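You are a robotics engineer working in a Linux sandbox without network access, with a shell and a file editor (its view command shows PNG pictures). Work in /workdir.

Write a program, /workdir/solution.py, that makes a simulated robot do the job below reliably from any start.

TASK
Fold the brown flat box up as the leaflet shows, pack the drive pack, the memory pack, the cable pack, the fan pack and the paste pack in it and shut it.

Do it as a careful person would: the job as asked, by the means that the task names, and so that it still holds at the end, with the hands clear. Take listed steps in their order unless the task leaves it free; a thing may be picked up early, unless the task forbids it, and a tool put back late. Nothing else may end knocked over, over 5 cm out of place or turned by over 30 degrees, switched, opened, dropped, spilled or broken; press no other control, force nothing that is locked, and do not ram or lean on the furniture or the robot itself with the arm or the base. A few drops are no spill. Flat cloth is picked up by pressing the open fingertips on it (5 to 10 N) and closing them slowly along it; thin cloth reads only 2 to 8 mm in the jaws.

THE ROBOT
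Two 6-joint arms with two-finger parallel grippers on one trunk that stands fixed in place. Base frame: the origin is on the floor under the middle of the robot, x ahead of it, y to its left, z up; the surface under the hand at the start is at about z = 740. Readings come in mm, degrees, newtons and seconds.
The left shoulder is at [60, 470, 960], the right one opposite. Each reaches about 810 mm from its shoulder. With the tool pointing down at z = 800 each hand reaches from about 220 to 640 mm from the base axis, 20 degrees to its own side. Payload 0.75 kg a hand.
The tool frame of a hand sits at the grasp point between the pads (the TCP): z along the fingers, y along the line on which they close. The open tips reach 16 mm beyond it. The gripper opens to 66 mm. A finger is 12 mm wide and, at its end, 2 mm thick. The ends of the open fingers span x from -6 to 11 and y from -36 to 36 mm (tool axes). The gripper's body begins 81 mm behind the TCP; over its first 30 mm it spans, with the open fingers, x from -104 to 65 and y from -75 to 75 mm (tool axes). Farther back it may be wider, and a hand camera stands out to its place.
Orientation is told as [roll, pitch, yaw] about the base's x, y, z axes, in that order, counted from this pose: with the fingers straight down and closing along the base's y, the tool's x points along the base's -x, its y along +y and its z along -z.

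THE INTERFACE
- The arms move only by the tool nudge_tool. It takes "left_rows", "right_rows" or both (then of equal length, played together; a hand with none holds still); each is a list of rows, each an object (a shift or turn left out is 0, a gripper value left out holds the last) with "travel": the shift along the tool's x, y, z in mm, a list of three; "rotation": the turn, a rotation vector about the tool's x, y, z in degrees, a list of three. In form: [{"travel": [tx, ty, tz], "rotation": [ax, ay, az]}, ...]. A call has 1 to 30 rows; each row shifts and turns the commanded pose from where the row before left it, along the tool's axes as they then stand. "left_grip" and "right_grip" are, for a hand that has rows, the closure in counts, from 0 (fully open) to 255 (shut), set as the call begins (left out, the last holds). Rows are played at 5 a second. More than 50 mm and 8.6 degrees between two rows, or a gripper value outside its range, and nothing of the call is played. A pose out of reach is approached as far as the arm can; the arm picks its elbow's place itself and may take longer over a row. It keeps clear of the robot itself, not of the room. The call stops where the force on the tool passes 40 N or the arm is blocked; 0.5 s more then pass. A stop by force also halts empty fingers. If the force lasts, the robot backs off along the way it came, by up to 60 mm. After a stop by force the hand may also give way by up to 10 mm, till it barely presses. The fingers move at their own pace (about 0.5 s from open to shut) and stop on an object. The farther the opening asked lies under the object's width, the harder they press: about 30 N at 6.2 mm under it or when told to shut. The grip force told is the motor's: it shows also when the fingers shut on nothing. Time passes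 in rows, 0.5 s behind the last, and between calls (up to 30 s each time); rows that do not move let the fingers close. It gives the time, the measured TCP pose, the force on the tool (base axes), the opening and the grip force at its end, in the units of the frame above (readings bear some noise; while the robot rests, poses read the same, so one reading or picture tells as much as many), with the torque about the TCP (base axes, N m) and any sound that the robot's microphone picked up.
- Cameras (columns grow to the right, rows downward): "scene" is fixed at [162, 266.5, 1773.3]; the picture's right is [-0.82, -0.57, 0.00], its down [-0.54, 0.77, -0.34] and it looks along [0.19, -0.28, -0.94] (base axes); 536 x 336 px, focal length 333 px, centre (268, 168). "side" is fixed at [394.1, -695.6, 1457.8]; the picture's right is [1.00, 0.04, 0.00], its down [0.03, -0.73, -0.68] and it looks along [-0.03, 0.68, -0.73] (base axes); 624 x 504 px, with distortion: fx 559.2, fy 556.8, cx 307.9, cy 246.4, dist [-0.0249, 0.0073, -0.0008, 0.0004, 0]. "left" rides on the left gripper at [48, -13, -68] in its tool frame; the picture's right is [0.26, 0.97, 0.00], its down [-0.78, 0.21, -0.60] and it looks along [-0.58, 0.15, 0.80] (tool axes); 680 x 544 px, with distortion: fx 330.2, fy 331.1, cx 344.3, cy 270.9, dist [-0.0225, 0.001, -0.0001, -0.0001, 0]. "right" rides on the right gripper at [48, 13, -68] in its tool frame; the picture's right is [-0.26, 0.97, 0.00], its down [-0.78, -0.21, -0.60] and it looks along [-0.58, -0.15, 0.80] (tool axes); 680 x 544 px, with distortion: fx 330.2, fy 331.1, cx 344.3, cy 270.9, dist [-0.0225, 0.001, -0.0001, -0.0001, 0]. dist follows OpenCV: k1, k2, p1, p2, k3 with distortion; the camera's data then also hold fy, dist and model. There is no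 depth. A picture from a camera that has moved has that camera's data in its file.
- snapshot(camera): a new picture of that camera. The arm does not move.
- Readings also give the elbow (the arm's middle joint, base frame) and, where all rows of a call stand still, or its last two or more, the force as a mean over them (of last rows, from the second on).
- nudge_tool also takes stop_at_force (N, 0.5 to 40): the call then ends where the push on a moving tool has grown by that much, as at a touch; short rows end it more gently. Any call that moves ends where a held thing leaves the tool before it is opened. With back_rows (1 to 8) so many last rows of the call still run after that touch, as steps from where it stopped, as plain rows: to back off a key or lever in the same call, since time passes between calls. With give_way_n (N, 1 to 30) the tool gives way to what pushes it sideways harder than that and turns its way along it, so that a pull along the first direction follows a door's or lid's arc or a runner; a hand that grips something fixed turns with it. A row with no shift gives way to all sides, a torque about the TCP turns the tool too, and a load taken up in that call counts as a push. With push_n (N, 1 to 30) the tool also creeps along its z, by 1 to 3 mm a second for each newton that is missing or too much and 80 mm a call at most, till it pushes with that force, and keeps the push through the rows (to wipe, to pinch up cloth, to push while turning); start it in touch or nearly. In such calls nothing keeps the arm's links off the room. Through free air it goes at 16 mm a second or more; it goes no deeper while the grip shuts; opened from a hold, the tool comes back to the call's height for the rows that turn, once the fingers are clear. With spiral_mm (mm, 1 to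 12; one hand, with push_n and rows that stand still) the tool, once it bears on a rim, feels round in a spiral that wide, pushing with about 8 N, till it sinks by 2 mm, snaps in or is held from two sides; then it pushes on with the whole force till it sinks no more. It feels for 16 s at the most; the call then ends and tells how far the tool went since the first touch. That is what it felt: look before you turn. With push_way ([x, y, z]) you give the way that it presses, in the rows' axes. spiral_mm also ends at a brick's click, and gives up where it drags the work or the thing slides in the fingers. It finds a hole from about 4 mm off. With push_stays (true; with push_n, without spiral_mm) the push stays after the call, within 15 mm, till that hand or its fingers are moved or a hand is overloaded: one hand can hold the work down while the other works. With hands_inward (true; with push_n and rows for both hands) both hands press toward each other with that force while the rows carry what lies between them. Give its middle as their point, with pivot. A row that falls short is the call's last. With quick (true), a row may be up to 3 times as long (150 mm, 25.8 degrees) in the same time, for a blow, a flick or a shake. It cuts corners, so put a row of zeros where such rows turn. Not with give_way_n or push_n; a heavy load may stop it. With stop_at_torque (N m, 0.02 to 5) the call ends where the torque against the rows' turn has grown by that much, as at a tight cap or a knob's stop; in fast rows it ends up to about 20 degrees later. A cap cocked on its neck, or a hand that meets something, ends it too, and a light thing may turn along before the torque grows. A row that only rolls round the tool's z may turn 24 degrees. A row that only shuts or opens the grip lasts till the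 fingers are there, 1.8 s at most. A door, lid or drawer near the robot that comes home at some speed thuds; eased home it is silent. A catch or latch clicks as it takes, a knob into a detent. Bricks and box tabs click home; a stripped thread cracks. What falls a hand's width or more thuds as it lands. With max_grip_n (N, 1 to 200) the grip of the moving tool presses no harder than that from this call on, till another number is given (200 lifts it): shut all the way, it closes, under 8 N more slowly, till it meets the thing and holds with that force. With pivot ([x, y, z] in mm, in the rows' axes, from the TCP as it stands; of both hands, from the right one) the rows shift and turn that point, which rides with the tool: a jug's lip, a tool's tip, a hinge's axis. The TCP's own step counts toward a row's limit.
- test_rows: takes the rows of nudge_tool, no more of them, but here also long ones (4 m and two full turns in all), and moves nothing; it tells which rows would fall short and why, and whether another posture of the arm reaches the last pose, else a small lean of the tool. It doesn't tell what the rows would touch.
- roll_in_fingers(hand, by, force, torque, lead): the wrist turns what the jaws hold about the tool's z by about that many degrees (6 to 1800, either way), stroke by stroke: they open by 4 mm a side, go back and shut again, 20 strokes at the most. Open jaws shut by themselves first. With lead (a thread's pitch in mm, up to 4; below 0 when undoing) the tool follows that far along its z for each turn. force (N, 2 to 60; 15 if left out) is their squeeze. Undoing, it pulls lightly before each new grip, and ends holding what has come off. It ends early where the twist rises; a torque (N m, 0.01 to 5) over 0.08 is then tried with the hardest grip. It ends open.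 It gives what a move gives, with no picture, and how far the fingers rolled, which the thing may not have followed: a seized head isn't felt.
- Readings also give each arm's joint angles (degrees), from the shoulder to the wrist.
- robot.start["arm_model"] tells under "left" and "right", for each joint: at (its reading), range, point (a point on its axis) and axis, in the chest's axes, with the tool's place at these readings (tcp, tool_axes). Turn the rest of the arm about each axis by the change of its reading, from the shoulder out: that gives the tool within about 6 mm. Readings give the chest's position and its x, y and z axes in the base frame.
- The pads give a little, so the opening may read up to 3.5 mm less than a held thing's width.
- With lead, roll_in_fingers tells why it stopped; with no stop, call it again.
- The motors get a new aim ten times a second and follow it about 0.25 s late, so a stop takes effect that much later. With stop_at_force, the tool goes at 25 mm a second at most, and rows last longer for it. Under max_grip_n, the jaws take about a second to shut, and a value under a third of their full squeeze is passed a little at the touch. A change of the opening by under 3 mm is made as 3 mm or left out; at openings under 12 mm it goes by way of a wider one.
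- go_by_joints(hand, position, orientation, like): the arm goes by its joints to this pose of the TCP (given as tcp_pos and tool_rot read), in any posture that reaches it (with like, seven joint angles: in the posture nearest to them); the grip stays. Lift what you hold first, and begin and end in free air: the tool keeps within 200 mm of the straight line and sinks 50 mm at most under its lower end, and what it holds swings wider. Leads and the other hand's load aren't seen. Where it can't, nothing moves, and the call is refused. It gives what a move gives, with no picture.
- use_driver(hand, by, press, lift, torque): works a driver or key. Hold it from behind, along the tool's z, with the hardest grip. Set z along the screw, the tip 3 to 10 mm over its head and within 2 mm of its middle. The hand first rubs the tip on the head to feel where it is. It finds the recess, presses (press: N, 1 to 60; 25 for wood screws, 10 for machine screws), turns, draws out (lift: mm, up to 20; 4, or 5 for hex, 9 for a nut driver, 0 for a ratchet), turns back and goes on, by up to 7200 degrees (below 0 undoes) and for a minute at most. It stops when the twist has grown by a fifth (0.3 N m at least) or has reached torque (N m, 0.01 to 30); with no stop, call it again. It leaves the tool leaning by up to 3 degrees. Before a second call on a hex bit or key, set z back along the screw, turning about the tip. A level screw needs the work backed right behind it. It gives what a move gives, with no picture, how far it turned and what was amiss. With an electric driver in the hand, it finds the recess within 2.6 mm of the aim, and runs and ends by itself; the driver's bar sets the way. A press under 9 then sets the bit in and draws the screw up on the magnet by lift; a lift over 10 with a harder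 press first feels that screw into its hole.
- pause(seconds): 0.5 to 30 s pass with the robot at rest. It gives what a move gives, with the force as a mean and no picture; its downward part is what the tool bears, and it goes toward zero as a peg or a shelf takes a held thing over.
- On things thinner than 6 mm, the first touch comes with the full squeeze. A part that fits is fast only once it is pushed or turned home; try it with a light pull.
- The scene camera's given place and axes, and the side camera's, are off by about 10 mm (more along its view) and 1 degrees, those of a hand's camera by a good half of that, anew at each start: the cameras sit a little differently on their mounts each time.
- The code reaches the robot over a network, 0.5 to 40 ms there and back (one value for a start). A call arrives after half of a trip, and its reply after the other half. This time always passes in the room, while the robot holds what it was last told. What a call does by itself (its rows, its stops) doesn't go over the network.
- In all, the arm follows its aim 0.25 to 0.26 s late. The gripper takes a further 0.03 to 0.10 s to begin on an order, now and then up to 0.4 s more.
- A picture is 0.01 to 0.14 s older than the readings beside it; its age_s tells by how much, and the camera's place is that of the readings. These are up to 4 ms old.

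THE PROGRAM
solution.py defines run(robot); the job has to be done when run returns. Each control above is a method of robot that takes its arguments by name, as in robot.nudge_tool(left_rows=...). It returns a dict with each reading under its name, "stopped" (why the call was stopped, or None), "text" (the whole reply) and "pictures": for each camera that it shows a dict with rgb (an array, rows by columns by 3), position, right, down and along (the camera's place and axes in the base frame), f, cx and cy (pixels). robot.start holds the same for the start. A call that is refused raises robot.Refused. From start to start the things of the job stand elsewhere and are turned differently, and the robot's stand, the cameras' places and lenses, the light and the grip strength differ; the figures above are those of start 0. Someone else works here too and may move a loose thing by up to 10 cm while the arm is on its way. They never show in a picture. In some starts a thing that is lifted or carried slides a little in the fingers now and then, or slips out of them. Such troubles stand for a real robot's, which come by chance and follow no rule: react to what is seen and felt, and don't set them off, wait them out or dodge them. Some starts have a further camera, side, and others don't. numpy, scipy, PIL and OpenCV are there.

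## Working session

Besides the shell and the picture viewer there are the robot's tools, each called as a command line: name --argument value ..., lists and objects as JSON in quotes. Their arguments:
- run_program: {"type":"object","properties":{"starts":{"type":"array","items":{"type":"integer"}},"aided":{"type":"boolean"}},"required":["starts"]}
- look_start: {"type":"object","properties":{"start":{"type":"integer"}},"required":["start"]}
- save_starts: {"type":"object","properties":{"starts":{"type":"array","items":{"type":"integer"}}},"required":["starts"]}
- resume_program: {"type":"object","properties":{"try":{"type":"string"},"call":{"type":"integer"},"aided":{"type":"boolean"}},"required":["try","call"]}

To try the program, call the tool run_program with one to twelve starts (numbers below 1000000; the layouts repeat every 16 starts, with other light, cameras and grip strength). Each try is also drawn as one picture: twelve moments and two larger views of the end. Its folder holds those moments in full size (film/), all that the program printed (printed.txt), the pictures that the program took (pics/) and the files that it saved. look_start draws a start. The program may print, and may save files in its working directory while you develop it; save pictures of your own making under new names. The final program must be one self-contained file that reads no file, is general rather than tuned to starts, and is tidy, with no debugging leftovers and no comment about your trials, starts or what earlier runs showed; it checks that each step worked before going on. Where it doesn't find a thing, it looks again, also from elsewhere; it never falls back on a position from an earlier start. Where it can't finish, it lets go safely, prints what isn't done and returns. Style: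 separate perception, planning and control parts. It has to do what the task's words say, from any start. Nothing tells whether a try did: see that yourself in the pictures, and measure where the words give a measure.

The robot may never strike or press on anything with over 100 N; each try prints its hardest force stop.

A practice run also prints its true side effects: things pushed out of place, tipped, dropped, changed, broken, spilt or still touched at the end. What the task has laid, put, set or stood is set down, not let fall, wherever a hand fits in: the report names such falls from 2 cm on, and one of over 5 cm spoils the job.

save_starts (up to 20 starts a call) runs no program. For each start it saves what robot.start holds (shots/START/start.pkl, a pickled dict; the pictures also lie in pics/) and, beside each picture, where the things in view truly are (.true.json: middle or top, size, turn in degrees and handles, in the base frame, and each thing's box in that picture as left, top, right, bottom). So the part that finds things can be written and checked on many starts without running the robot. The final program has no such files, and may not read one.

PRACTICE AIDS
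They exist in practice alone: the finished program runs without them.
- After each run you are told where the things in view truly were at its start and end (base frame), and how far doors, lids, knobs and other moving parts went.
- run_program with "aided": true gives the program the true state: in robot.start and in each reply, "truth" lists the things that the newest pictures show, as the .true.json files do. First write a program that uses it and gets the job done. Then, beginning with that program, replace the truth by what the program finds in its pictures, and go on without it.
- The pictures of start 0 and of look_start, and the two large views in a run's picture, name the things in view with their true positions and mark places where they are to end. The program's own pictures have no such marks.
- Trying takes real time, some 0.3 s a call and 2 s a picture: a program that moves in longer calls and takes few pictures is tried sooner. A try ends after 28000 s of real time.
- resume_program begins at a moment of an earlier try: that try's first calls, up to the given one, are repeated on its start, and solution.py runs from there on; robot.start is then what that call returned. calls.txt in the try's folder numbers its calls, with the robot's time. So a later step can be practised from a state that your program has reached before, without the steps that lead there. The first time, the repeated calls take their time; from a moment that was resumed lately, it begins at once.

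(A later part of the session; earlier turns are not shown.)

```bash
cd /workdir && ls && wc -l src/*.py dev/*.py && cat dev/go.sh dev/mk.py dev/lg.sh
```

```text
__pycache__
dev
pics
runs
shots
solution.py
src
start0
t1.py
t2.py
t3.py
t4.py
t5.py
t6.py
t7.py
v
   276 src/a_geom.py
   356 src/b_see.py
   142 src/b_see2.py
   264 src/c_plan.py
   526 src/c_steps.py
   201 src/d_move.py
    96 src/e_job.py
   363 src/f_fold.py
   191 src/g_pack.py
    62 dev/calfit.py
    36 dev/calmodel.py
    16 dev/cam.py
    48 dev/dry.py
    20 dev/dyn.py
    23 dev/e1.py
    15 dev/e2.py
     8 dev/e3.py
    14 dev/e4.py
    21 dev/e5.py
    11 dev/e6.py
    32 dev/e7.py
    22 dev/e8.py
     8 dev/f1.py
    18 dev/f2.py
    15 dev/f3.py
    29 dev/fing.py
    37 dev/fing2.py
    20 dev/fm.py
    12 dev/hand.py
   100 dev/harness.py
    30 dev/kin.py
    99 dev/lib0.py
     7 dev/mk.py
    20 dev/mont.py
    19 dev/mos.py
    33 dev/pl.py
     9 dev/t1.py
    23 dev/t_cal.py
     5 dev/top.py
    18 dev/tp.py
    27 dev/x1.py
    10 dev/x10.py
     2 dev/x11.py
    17 dev/x12.py
    17 dev/x13.py
     8 dev/x14.py
    17 dev/x15.py
     2 dev/x16.py
     6 dev/x17.py
    11 dev/x18.py
     2 dev/x19.py
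    31 dev/x2.py
    39 dev/x3.py
    39 dev/x4.py
    53 dev/x5.py
    51 dev/x6.py
    11 dev/x7.py
    25 dev/x8.py
     8 dev/x9.py
    11 dev/xc.py
     4 dev/y1.py
  3636 total
#!/bin/bash
# go.sh start xN.py [run ck]: build, dry-run; a failed dry run leaves a solution.py that stops at once
cd /workdir/dev; s=$1; shift; python3 mk.py "$@" || { echo "(" > ../solution.py; exit; }
o=$(python3 dry.py $((s%16)) 2>&1); if echo "$o" | grep -q -E 'Error|Traceback|File "'; then echo "$o" | tail -12 | cut -c1-200; echo "(" > ../solution.py; else echo "$o" | grep -E 'DRY|noplan|FAIL' | sort | uniq -c | head -5; echo built; fi
import sys,glob,base64,pickle
src=''.join(open(f).read() for f in sorted(glob.glob('/workdir/src/[a-y]_*.py')))
R=None
if len(sys.argv)>2:
    d=glob.glob(f'/workdir/runs/{sys.argv[2]}*/')[0]; raw=open(d+f'ck_{sys.argv[3]}.pkl','rb').read(); R=base64.b64encode(raw); print('resume',d,pickle.loads(raw)[0])
out=src+open('/workdir/dev/harness.py').read()+f'\nRESUME={R!r}\n'+open('/workdir/dev/'+sys.argv[1]).read()
compile(out,'solution.py','exec'); open('/workdir/solution.py','w').write(out)
#!/bin/bash
# print the log of the newest n runs
for d in $(ls -dt /workdir/runs/*/ | head -${1:-1} | sort); do echo "== $d"; cat $d/log.txt; done
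```

```bash
cd /workdir && cat dev/dry.py dev/harness.py dev/y1.py
```

```text
"""dry.py [start]: run solution.py against a perfect kinematic robot whose pictures show the program's own belief"""
import sys,os,pickle,numpy as np,cv2
os.makedirs('/tmp/dry',exist_ok=True); os.chdir('/tmp/dry')
G={'__name__':'sol'}; exec(compile(open('/workdir/solution.py').read(),'solution.py','exec'),G)
from scipy.spatial.transform import Rotation as Rot
st=pickle.load(open(f'/workdir/shots/{sys.argv[1] if len(sys.argv)>1 else 5}/start.pkl','rb'))
class Fake:
    class Refused(Exception): pass
    def __init__(s):
        s.start=st; s.P={h:G['read_pose'](st,h) for h in G['HANDS']}; s.w={h:66. for h in s.P}; s.t=0; s.sync=G['RESUME'] is not None
        s.M={h:G['inverse'](s.P[h])@G['Picture'](h,st['pictures'][h]).given for h in s.P}
    def fix(s):
        if s.sync:
            s.sync=False; A=pickle.loads(G['base64'].b64decode(G['RESUME']))[1]
            for h in s.P: s.P[h]=A['arm'][h]['aim'].copy(); s.w[h]=A['arms']['reply'][h+'_grip_width']
    def q(s,h):
        q=G['solve'](h,s.P[h]); return q+G['SAG']-G['STICTION']*G['JOB'].arms[h].way
    def truth(s):
        p=G['JOB'].scene.place; return [{'name':'brown flat box','centre':[p[0],p[1],741],'yaw':p[2],'tilt':0}]
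    def reply(s):
        r={'clock':s.t,'text':'clock','stopped':None,'truth':s.truth()}
        for h in s.P:
            q=s.q(h); P=G['forward'](h,q)[0]
            r.update({h+'_tcp_pos':P[:3,3].tolist(),h+'_tool_rot':Rot.from_matrix(P[:3,:3]@G['TOOL_AT_ZERO']).as_euler('xyz',degrees=True).tolist(),h+'_force':[0,0,0],h+'_wrist_torque':[0,0,0],h+'_grip_width':s.w[h],h+'_gripper_force':0,h+'_joint angles':np.insert(q,2,0).tolist()})
        return r
    def nudge_tool(s,**k):
        s.fix()
        for h in s.P:
            for r in k.get(h+'_rows',[]):
                assert np.linalg.norm(r['travel'])<=50 and np.linalg.norm(r['rotation'])<=8.6
                s.P[h]=G['nudged'](s.P[h],np.r_[r['travel'],r['rotation']]); q=G['solve'](h,s.P[h])
                if q is None or (q<G['JOINT_RANGE'][0]-5).any() or (q>G['JOINT_RANGE'][1]+5).any(): G['log']('DRY: row out of range',h,q)
            if h+'_grip' in k:
                w=66*(1-k[h+'_grip']/255); s.w[h]=w if w>1 else G.get('DRYW',lambda w:1.5)(s.w[h])
        s.t+=.5+.2*max(len(k.get(h+'_rows',[])) for h in s.P); return s.reply()
    def go_by_joints(s,hand,position,orientation,like=None):
        s.fix(); s.P[hand]=G['read_pose']({hand+'_tcp_pos':position,hand+'_tool_rot':orientation},hand); s.t+=2; return s.reply()
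    def pause(s,seconds): s.fix(); s.t+=seconds; return s.reply()
    def snapshot(s,camera):
        s.fix(); d=dict(st['pictures'][camera]); sc=G['JOB'].scene
        if camera in s.P:
            C=G['forward'](camera,s.q(camera))[0]@s.M[camera]; d.update(position=C[:3,3],right=C[:3,0],down=C[:3,1],along=C[:3,2])
        if camera in s.P or 'scene' in sc.tones:
            p=G['Picture'](camera,d); m=G['draw_solids'](p,sc.camera(p),sc.solids()); t,c=sc.tones.get(camera,(-.12,.15))
            col=lambda f:np.array([100+155*f,100,100-155*f]); d['rgb']=np.where(m[...,None]>0,col(c),col(t)).astype(np.uint8)
        return {'pictures':{camera:d},'text':''}
G['run'](Fake()); G['_LOG'].close(); L=open('log.txt').read().split('\n')
print('\n'.join(l for l in L if len(sys.argv)>2 or not l.startswith(('     ','[','cal ')) or 'File' in l))

import pickle,base64,builtins,copy,traceback
np.set_printoptions(precision=1,suppress=True,linewidth=200)
_LOG=open('log.txt','w')
def log(*a): builtins.print(*[round(float(x),1) if isinstance(x,(float,np.floating)) else x for x in a],file=_LOG,flush=True)
_SH={'brown flat box ':'','left ':'-','right ':'+','front ':'f','back ':'b','lid wing':'wing','lid flap':'flap',' ':''}
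def _short(n):
    for a,c in _SH.items(): n=n.replace(a,c)
    return n
class Spy:
    def __init__(s,r,n=0): s.r=r; s.start=r.start; s.Refused=r.Refused; s.n=n; s.truth=r.start.get('truth'); s.clock=0; s.pics=0; s.seen=[]; s.raw=[]
    def __getattr__(s,k):
        def f(**kw):
            o=getattr(s.r,k)(**kw); s.n+=1; s.truth=o.get('truth',s.truth); s.clock=o.get('clock',s.clock)
            if k!='snapshot':
                ex=[l[:230] for l in o['text'].split('\n') if not l.startswith(('clock','left_','right_','chest','left joints','right joints','stops so far'))]
                if ex: log('  !!',s.n,ex)
            else:
                s.pics+=1; c=kw['camera']; d=dict(o['pictures'][c]); d['rgb']=cv2.imencode('.png',np.asarray(d['rgb'],np.uint8))[1]; s.seen=s.seen[-5:]+[o.get('truth')]; s.raw=s.raw[-5:]+[(c,d)]
            return o
        return f
SPY=None;JOB=None
def T(tag='',only=None):
    if not SPY.truth: log(f'[{SPY.n}]',tag); return {}
    D={t['name']:t for t in SPY.truth}; x=D.get('brown flat box')
    log(f'[{SPY.n}]',tag,(*map(round,x['centre']),round(x['yaw']),x['tilt']) if x else None,' '.join(f"{_short(n)}={t['now']:.0f}" for n,t in sorted(D.items()) if 'now' in t and abs(t['now'])>.5))
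    return D
def S(h,at=TIP):
    a=JOB.arms[h]; F=JOB.scene.frame; r=JOB.arms.reply
    log('     ',h[0],'tip',apply(inverse(F)@a.pose,at),'err',F[:3,:3].T@(apply(a.pose,at)-apply(a.goal,at)),'rot',F[:3,:3].T@rotation_vector(a.pose[:3,:3]@a.goal[:3,:3].T),'F',np.round(F[:3,:3].T@r[h+'_force']).astype(int),'w',r[h+'_grip_width'],r[h+'_gripper_force'])
def TF():
    x={t['name']:t for t in SPY.truth or []}.get('brown flat box'); return JOB.scene.frame if x is None else box_frame(*x['centre'][:2],x['yaw'])
def N(tag,plan,hinge):
    h=plan.hand; A=JOB.arms; H=TF()@inverse(JOB.scene.frame)@hinge; t=apply(inverse(H)@A[h].pose,A[h].contact); f=H[:3,:3].T@A.reply[h+'_force']
    T('%s tip(r%.0f,%.0f° y%.0f) F%.0f,%.0f w%.0f/%.0f |'%(tag,np.hypot(t[0],t[2]),math.degrees(math.atan2(t[2],t[0])),t[1],f[0],f[2],A.opening(h),A.reply[h+'_gripper_force']))
def B(tag=''):
    s=JOB.scene; log('      est',tag,s.place,' '.join(f'{n}={a:.0f}' for n,a in s.angles.items() if abs(a)>1))
def CK(name):
    JOB.arms.robot=None; pickle.dump((SPY.n,_state(JOB)),open(f'ck_{name}.pkl','wb')); JOB.arms.robot=SPY; log('CK',name,SPY.n)
def _state(j):
    return dict(job={k:v for k,v in vars(j).items() if k not in('scene','arms','first_picture')},scene=vars(j.scene),arms={k:v for k,v in vars(j.arms).items() if k not in('scene','robot','arm')},arm={h:{k:v for k,v in vars(j.arms[h]).items() if k!='scene'} for h in HANDS})
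def begin(robot):
    global SPY,JOB
    if RESUME is None:
        SPY=Spy(robot); JOB=Job(SPY); return JOB
    n,st=pickle.loads(base64.b64decode(RESUME)); SPY=Spy(robot,n); j=JOB=Job.__new__(Job); vars(j).update(st['job'])
    j.scene=Scene.__new__(Scene); vars(j.scene).update(st['scene']); j.arms=Arms.__new__(Arms); vars(j.arms).update(st['arms'],scene=j.scene,robot=SPY,arm={})
    for h in HANDS: a=j.arms.arm[h]=Arm(h,j.scene); vars(a).update(st['arm'][h])
    return j
def run(robot):
    j=begin(robot)
    try: main(j)
    except Exception: log(traceback.format_exc()[-900:])
def verbose(j):
    mv=j.arms.move
    def m(paths,*a,**k):
        r=mv(paths,*a,**k); A=j.arms; F=TF(); R=F[:3,:3].T; o=[]
        if k.get('free'): return r
        for h in paths:
            a=A[h]; p=apply(a.pose,a.contact)
            o.append('%s tip%s err%s want%s F%s'%(h[0],*[str(np.round(x).astype(int).tolist()).replace(' ','') for x in(apply(inverse(F),p),R@(p-apply(a.goal,a.contact)),R@a.force,-R@A.reply[h+'_force'])]))
        T(' '.join(o)); return r
    j.arms.move=m
_TN={'left side':'side-','right side':'side+','left front ear':'front ear-','right front ear':'front ear+','left back ear':'back ear-','right back ear':'back ear+','front wall':'front','wall top':'ridge','inner wall':'inner','back wall':'back','lid':'lid','lid flap':'flap','left lid wing':'wing-','right lid wing':'wing+'}
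def true_angles():
    return {_TN[t['name'][15:]]:t['now'] for t in SPY.truth or [] if 'now' in t and t['name'][15:] in _TN}
def sync():
    for n,a in true_angles().items(): JOB.scene.expect_angle(n,a,2)
def todo(j,planner,do,*a):
    p=planner(j.scene,*a)
    if p is None: log('noplan',planner.__name__,a); return
    log('>>',planner.__name__,*a); do(p,*a); j.look_at_box(p.hand,'scene'); B('after'); T('done'); sync()
TRUE={}
def _merge():
    for t in SPY.truth or []: TRUE[t['name']]=t
def PT(name,hand=None):
    t={x['name']:x for x in SPY.truth or []}.get(name+' pack')
    if t is None: return ''
    if hand: return 'inhand %s tilt %s'%(np.round(apply(inverse(JOB.arms[hand].pose),t['centre'])),t['tilt'])
    return 'true %s %s tilt %s'%(t['centre'],t['yaw'],t['tilt'])
def _true_state(seen):
    D={}
    for tr in seen:
        for t in tr or []: D[t['name']]=t
    b=D.get('brown flat box'); A={_TN[n[15:]]:t['now'] for n,t in D.items() if 'now' in t and n[15:] in _TN}
    return (None if b is None else np.array([*b['centre'][:2],b['yaw']])),A,D
def _dump(j,tag,pictures,doubtful,scene):
    pl,A,D=_true_state(SPY.seen[-len(pictures):])
    pickle.dump(dict(tag=tag,scene=vars(scene),doubtful=doubtful,place=pl,angles=A,things=D,locked=j.locked,pics=SPY.raw[-len(pictures):]),open('d_%04d_%s.pkl'%(SPY.n,tag.split()[0]),'wb'))
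    return pl,A
def NOTE(j,tag,pictures):
    pl,A=_dump(j,tag,pictures,(),j.scene); e='' if pl is None else np.r_[j.scene.place[:2]-pl[:2],wrap(j.scene.place[2]-pl[2])]
    log(f'[{SPY.n}]   {tag} est-true',e)
def SURVEY(j,pictures,doubtful):
    sc=j.scene; pl,A=_dump(j,'survey',pictures,doubtful,sc); was=sc.place
    if pl is None: return
    for n,a in A.items(): sc.expect_angle(n,a,1.5)
    sc.expect_place(pl)
    g=[sc.fit(p) for p in pictures]
    log(f'[{SPY.n}] t={SPY.clock:.0f} SURVEY true',pl,'was',np.r_[was[:2]-pl[:2],wrap(was[2]-pl[2])],'fit',np.r_[sc.place[:2]-pl[:2],wrap(sc.place[2]-pl[2])],' '.join(f'{n}={a:.0f}' for n,a in A.items() if abs(a)>1),'| unseen',[n for n in doubtful if n not in A])
def main(j):
    if RESUME is None: j.calibrate(); B('cal'); T('cal'); log('leaflet',place_of(j.scene.leaflet),'bare',len(j.scene.bare))
    try: j.work_through(); log('DONE',SPY.clock,SPY.n,SPY.pics)
    except GivenUp as e: log('GIVEN UP',e)
```

```bash
cd /workdir && cat src/a_geom.py
```

```text
"""Fold a flat mailer box, put five packs into it and shut it, with two soft arms.

Lengths are in mm and angles in degrees; poses are 4 x 4 matrices in the base frame.
"""
import collections
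import contextlib
import copy
import functools
import itertools
import math
import operator
import re

import cv2
import numpy as np
from scipy.ndimage import map_coordinates
from scipy.optimize import least_squares
from scipy.spatial import cKDTree
from scipy.spatial.distance import cdist
from scipy.spatial.transform import Rotation

TABLE = 740.0
HANDS = ("left", "right")
X, Y, Z = np.eye(3)
by_score = operator.itemgetter(0)


class Failed(Exception):
    """A step went wrong; it may be tried again."""


class GivenUp(Exception):
    """A step went wrong too often."""


# ============================================================ geometry

def sin(angle):
    return math.sin(math.radians(angle))


def cos(angle):
    return math.cos(math.radians(angle))


def wrap(angle, period=360.0):
    return (angle + period / 2) % period - period / 2


def unit(vector):
    vector = np.asarray(vector, float)
    return vector / np.linalg.norm(vector, axis=-1, keepdims=True)


def rigid(position=(0, 0, 0), axes=None):
    pose = np.eye(4)
    pose[:3, 3] = position
    if axes is not None:
        pose[:3, :3] = axes
    return pose


def rotation(vector):
    """The matrix of a rotation vector given in degrees."""
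    return cv2.Rodrigues(np.radians(np.asarray(vector, float)))[0]


def rotation_vector(matrix):
    return np.degrees(Rotation.from_matrix(matrix).as_rotvec())


def turn(axis, angle, about=(0, 0, 0)):
    axes = rotation(unit(axis) * angle)
    return rigid(about - axes @ np.asarray(about, float), axes)


def nudged(pose, change):
    """The pose shifted and turned by a six-vector given in its own axes."""
    return pose @ rigid(change[:3], rotation(change[3:]))


def apply(pose, points):
    return np.asarray(points, float) @ pose[:3, :3].T + pose[:3, 3]


def inverse(pose):
    return rigid(-pose[:3, :3].T @ pose[:3, 3], pose[:3, :3].T)


def between(start, end, share):
    swing = rotation_vector(start[:3, :3].T @ end[:3, :3])
    return rigid(start[:3, 3] + share * (end[:3, 3] - start[:3, 3]), start[:3, :3] @ rotation(share * swing))


def apart(first, second):
    """Distance and angle between two poses."""
    swing = rotation_vector(first[:3, :3].T @ second[:3, :3])
    return np.linalg.norm(first[:3, 3] - second[:3, 3]), np.linalg.norm(swing)


def aligned(along, across):
    """Axes whose z is `along` and whose y lies toward `across`."""
    z = unit(along)
    y = unit(across - z * np.dot(across, z))
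    return np.column_stack([np.cross(y, z), y, z])


# ============================================================ the arms

SHOULDER = {"left": np.array([60.0, 470.0, 960.0]), "right": np.array([60.0, -470.0, 960.0])}
MIRROR = {"left": -1.0, "right": 1.0}
UPPER_ARM = np.array([60.0, 0.0, 300.0])
FOREARM = 300.0
WRIST_TO_TCP = 199.7
JOINT_RANGE = np.array([[-172, -101, 8, -170, 8, -170], [172, 68, 172, 170, 121, 170]], float)
JOINT_STIFFNESS = np.radians([75.0, 265.0, 227.0, 78.0, 80.0, 20.0])       # N m per degree
TOOL_AT_ZERO = np.diag([-1.0, 1.0, -1.0])
TIP = np.array([4.0, 0.0, 16.0])                  # between the fingertips, in the tool frame
WIDEST = 66.0


def forward(hand, joints):
    """The tool's pose, and each joint's axis with a point on it."""
    sign = MIRROR[hand]
    waist = rotation(Z * sign * joints[0])
    upper = waist @ rotation(Y * joints[1])
    fore = upper @ rotation(Y * joints[2])
    rolled = fore @ rotation(Z * sign * joints[3])
    tool = rolled @ rotation(Y * joints[4]) @ rotation(Z * sign * joints[5])
    elbow = SHOULDER[hand] + upper @ UPPER_ARM
    wrist = elbow + FOREARM * fore[:, 2]
    axes = np.array([sign * Z, waist[:, 1], waist[:, 1], sign * fore[:, 2], rolled[:, 1], sign * tool[:, 2]])
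    points = np.array([SHOULDER[hand], SHOULDER[hand], elbow, wrist, wrist, wrist])
    return rigid(wrist + WRIST_TO_TCP * tool[:, 2], tool), axes, points


def solve(hand, pose):
    """The joint angles that give this pose of the tool, or None where it is too far."""
    reach = pose[:3, 3] - WRIST_TO_TCP * pose[:3, 2] - SHOULDER[hand]
    span, upper = np.linalg.norm(reach), np.linalg.norm(UPPER_ARM)
    if not 20 < span < upper + FOREARM - 0.2:
        return None
    heading = math.degrees(math.atan2(reach[1], reach[0]))
    slope = math.degrees(math.acos(reach[2] / span))
    at_shoulder = math.acos((upper ** 2 + span ** 2 - FOREARM ** 2) / (2 * upper * span))
    at_wrist = math.acos((FOREARM ** 2 + span ** 2 - upper ** 2) / (2 * FOREARM * span))
    shoulder = slope - math.degrees(at_shoulder + math.atan2(UPPER_ARM[0], UPPER_ARM[2]))
    dip = slope + math.degrees(at_wrist)
    rest = (rotation(Z * heading) @ rotation(Y * dip)).T @ pose[:3, :3]
    first, pitch, last = np.degrees([math.atan2(rest[1, 2], rest[0, 2]), math.acos(np.clip(rest[2, 2], -1, 1)),
                                     math.atan2(rest[2, 1], -rest[2, 0])])
    sign = MIRROR[hand]
    return np.array([sign * heading, shoulder, dip - shoulder, sign * first, pitch, sign * last])


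def joint_load(hand, joints, force, point):
    """The joint torques (N m) with which the tool exerts this force at this point of its frame."""
    pose, axes, points = forward(hand, joints)
    return np.cross(axes, apply(pose, point) - points) @ force / 1000


def read_pose(reply, hand):
    axes = Rotation.from_euler("xyz", reply[hand + "_tool_rot"], degrees=True).as_matrix()
    return rigid(reply[hand + "_tcp_pos"], axes @ TOOL_AT_ZERO)


# ============================================================ the box
# Its frame lies under the middle of the floor: u runs across, v toward the lid, z up.
# Panels with a + or - in their name lie on that side of u.

CARD = 3.0
SIDE_U, WALL_V, EAR_V, WING_U = 101.5, 86.5, 83.0, 96.0
RIDGE_V, INNER_V, LID_V, FLAP_V = 140.0, 146.5, 140.0, 302.4
LENGTH = {"side": 52.0, "wing": 46.5, "flap": 43.6, "front": 53.5}      # from a panel's crease to its edge
HALF_WIDTH = {"side": 70.0, "wing": 35.0, "flap": 70.0, "front": 80.0}  # how far from its middle it is worked


def box_panels():
    """Each panel's parent, a point on its crease, the way it leads from there, and its flat outline."""
    def both_ways(half):
        return half + [(-u, v) for u, v in reversed(half)]

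    panels = {
        "floor": (None, (0, 0), (0, 1), both_ways([(SIDE_U, -WALL_V), (SIDE_U, WALL_V)])),
        "front": ("floor", (0, -WALL_V), (0, -1), both_ways([(102, -RIDGE_V), (102, -WALL_V)])),
        "ridge": ("front", (0, -RIDGE_V), (0, -1), both_ways([(98.5, -INNER_V), (98.5, -RIDGE_V)])),
        "inner": ("ridge", (0, -INNER_V), (0, -1), both_ways([(96.5, -198), (98.5, -INNER_V)])),
        "back": ("floor", (0, WALL_V), (0, 1), both_ways([(102, WALL_V), (102, LID_V)])),
        "lid": ("back", (0, LID_V), (0, 1), both_ways([(98, LID_V), (99, FLAP_V)])),
        "flap": ("lid", (0, FLAP_V), (0, 1), both_ways([(94, FLAP_V), (82, 346)])),
    }
    for mark, s in (("+", 1), ("-", -1)):
        def placed(outline, along=1):
            return [(s * u, along * v) for u, v in outline][::s * along]

        ear = [(104, EAR_V), (152.5, EAR_V), (152.5, 123), (143, 143), (104, 143)]
        wing = [(WING_U, 145), (108.5, 148), (122, 160), (142.5, 193), (142.5, 280), (WING_U, 298.5)]
        side = [(SIDE_U, -EAR_V), (153.5, -EAR_V), (153.5, EAR_V), (SIDE_U, EAR_V)]
        panels["side" + mark] = ("floor", (s * SIDE_U, 0), (s, 0), placed(side))
        panels["front ear" + mark] = ("side" + mark, (s * 128, -EAR_V), (0, -1), placed(ear, -1))
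        panels["back ear" + mark] = ("side" + mark, (s * 128, EAR_V), (0, 1), placed(ear))
        panels["wing" + mark] = ("lid", (s * WING_U, 236), (s, 0), placed(wing))
    return panels


PANELS = box_panels()
CREASES = list(PANELS)[1:]
# How the creases stand once the front wall's tabs are home, and once the lid is shut.
LOCKED = {"front": 90, "ridge": 79, "inner": 101, "side+": 89, "side-": 89, "front ear+": 90, "front ear-": 90}
SHUT = {"back": 89, "lid": 92, "flap": 87}


def kind(name):
    return name.rstrip("+-")


def twin(name):
    return kind(name) + ("-" if name.endswith("+") else "+")


def family(name):
    """A panel and all that hang on it."""
    return [name] + [kin for child in CREASES if PANELS[child][0] == name for kin in family(child)]


def crease_line(name):
    """A point on a panel's crease and the axis about which it folds, as the blank lies flat."""
    _, point, way, _ = PANELS[name]
    return np.array([*point, CARD / 2]), np.cross([*way, 0], Z)


def fold(frame, angles):
    """For each panel the pose that carries it from its place in the flat blank to where it stands."""
    poses = {"floor": frame}
    for name in CREASES:
        point, axis = crease_line(name)
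        poses[name] = poses[PANELS[name][0]] @ turn(axis, angles[name], point)
    return poses


def box_frame(x, y, yaw):
    return rigid((x, y, TABLE), rotation(Z * yaw))


def heading_of(frame):
    return math.degrees(math.atan2(frame[1, 0], frame[0, 0]))


def slab(name):
    """The corners of a panel, lower face first."""
    return np.array([(u, v, z) for z in (0, CARD) for u, v in PANELS[name][3]], float)


SLABS = {name: slab(name) for name in PANELS}


# ============================================================ the packs and the leaflet
# A pack's frame lies under its middle, with x across it. The leaflet's lies amid its foot, with y along that.

PACKS = {"drive": (46.0, 90.0, 17.0), "memory": (40.0, 82.0, 16.0), "cable": (42.0, 78.0, 18.0),
         "fan": (52.0, 52.0, 18.0), "paste": (24.0, 96.0, 18.0)}
# Where each is to lie in the box, with room for the fingers between them and for the lid's wings and flap.
SLOTS = {"drive": (-54.0, -23.0, 0.0), "memory": (2.0, -26.0, 0.0), "cable": (56.0, -28.0, 0.0),
         "fan": (51.0, 45.0, 0.0), "paste": (-32.0, 48.0, 90.0)}
LEAFLET = np.array([(share * 144, y, share * 260) for share in np.linspace(0, 1, 16) for y in np.linspace(-210, 210, 22)])


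def pack_points(name):
    """Points all over the top of a pack."""
    width, length, height = PACKS[name]
    return np.array([(x, y, height) for x in np.linspace(-width, width, 5) / 2 for y in np.linspace(-length, length, 9) / 2])


def slot(frame, name):
    u, v, yaw = SLOTS[name]
    return frame @ rigid((u, v, CARD), rotation(Z * yaw))
```

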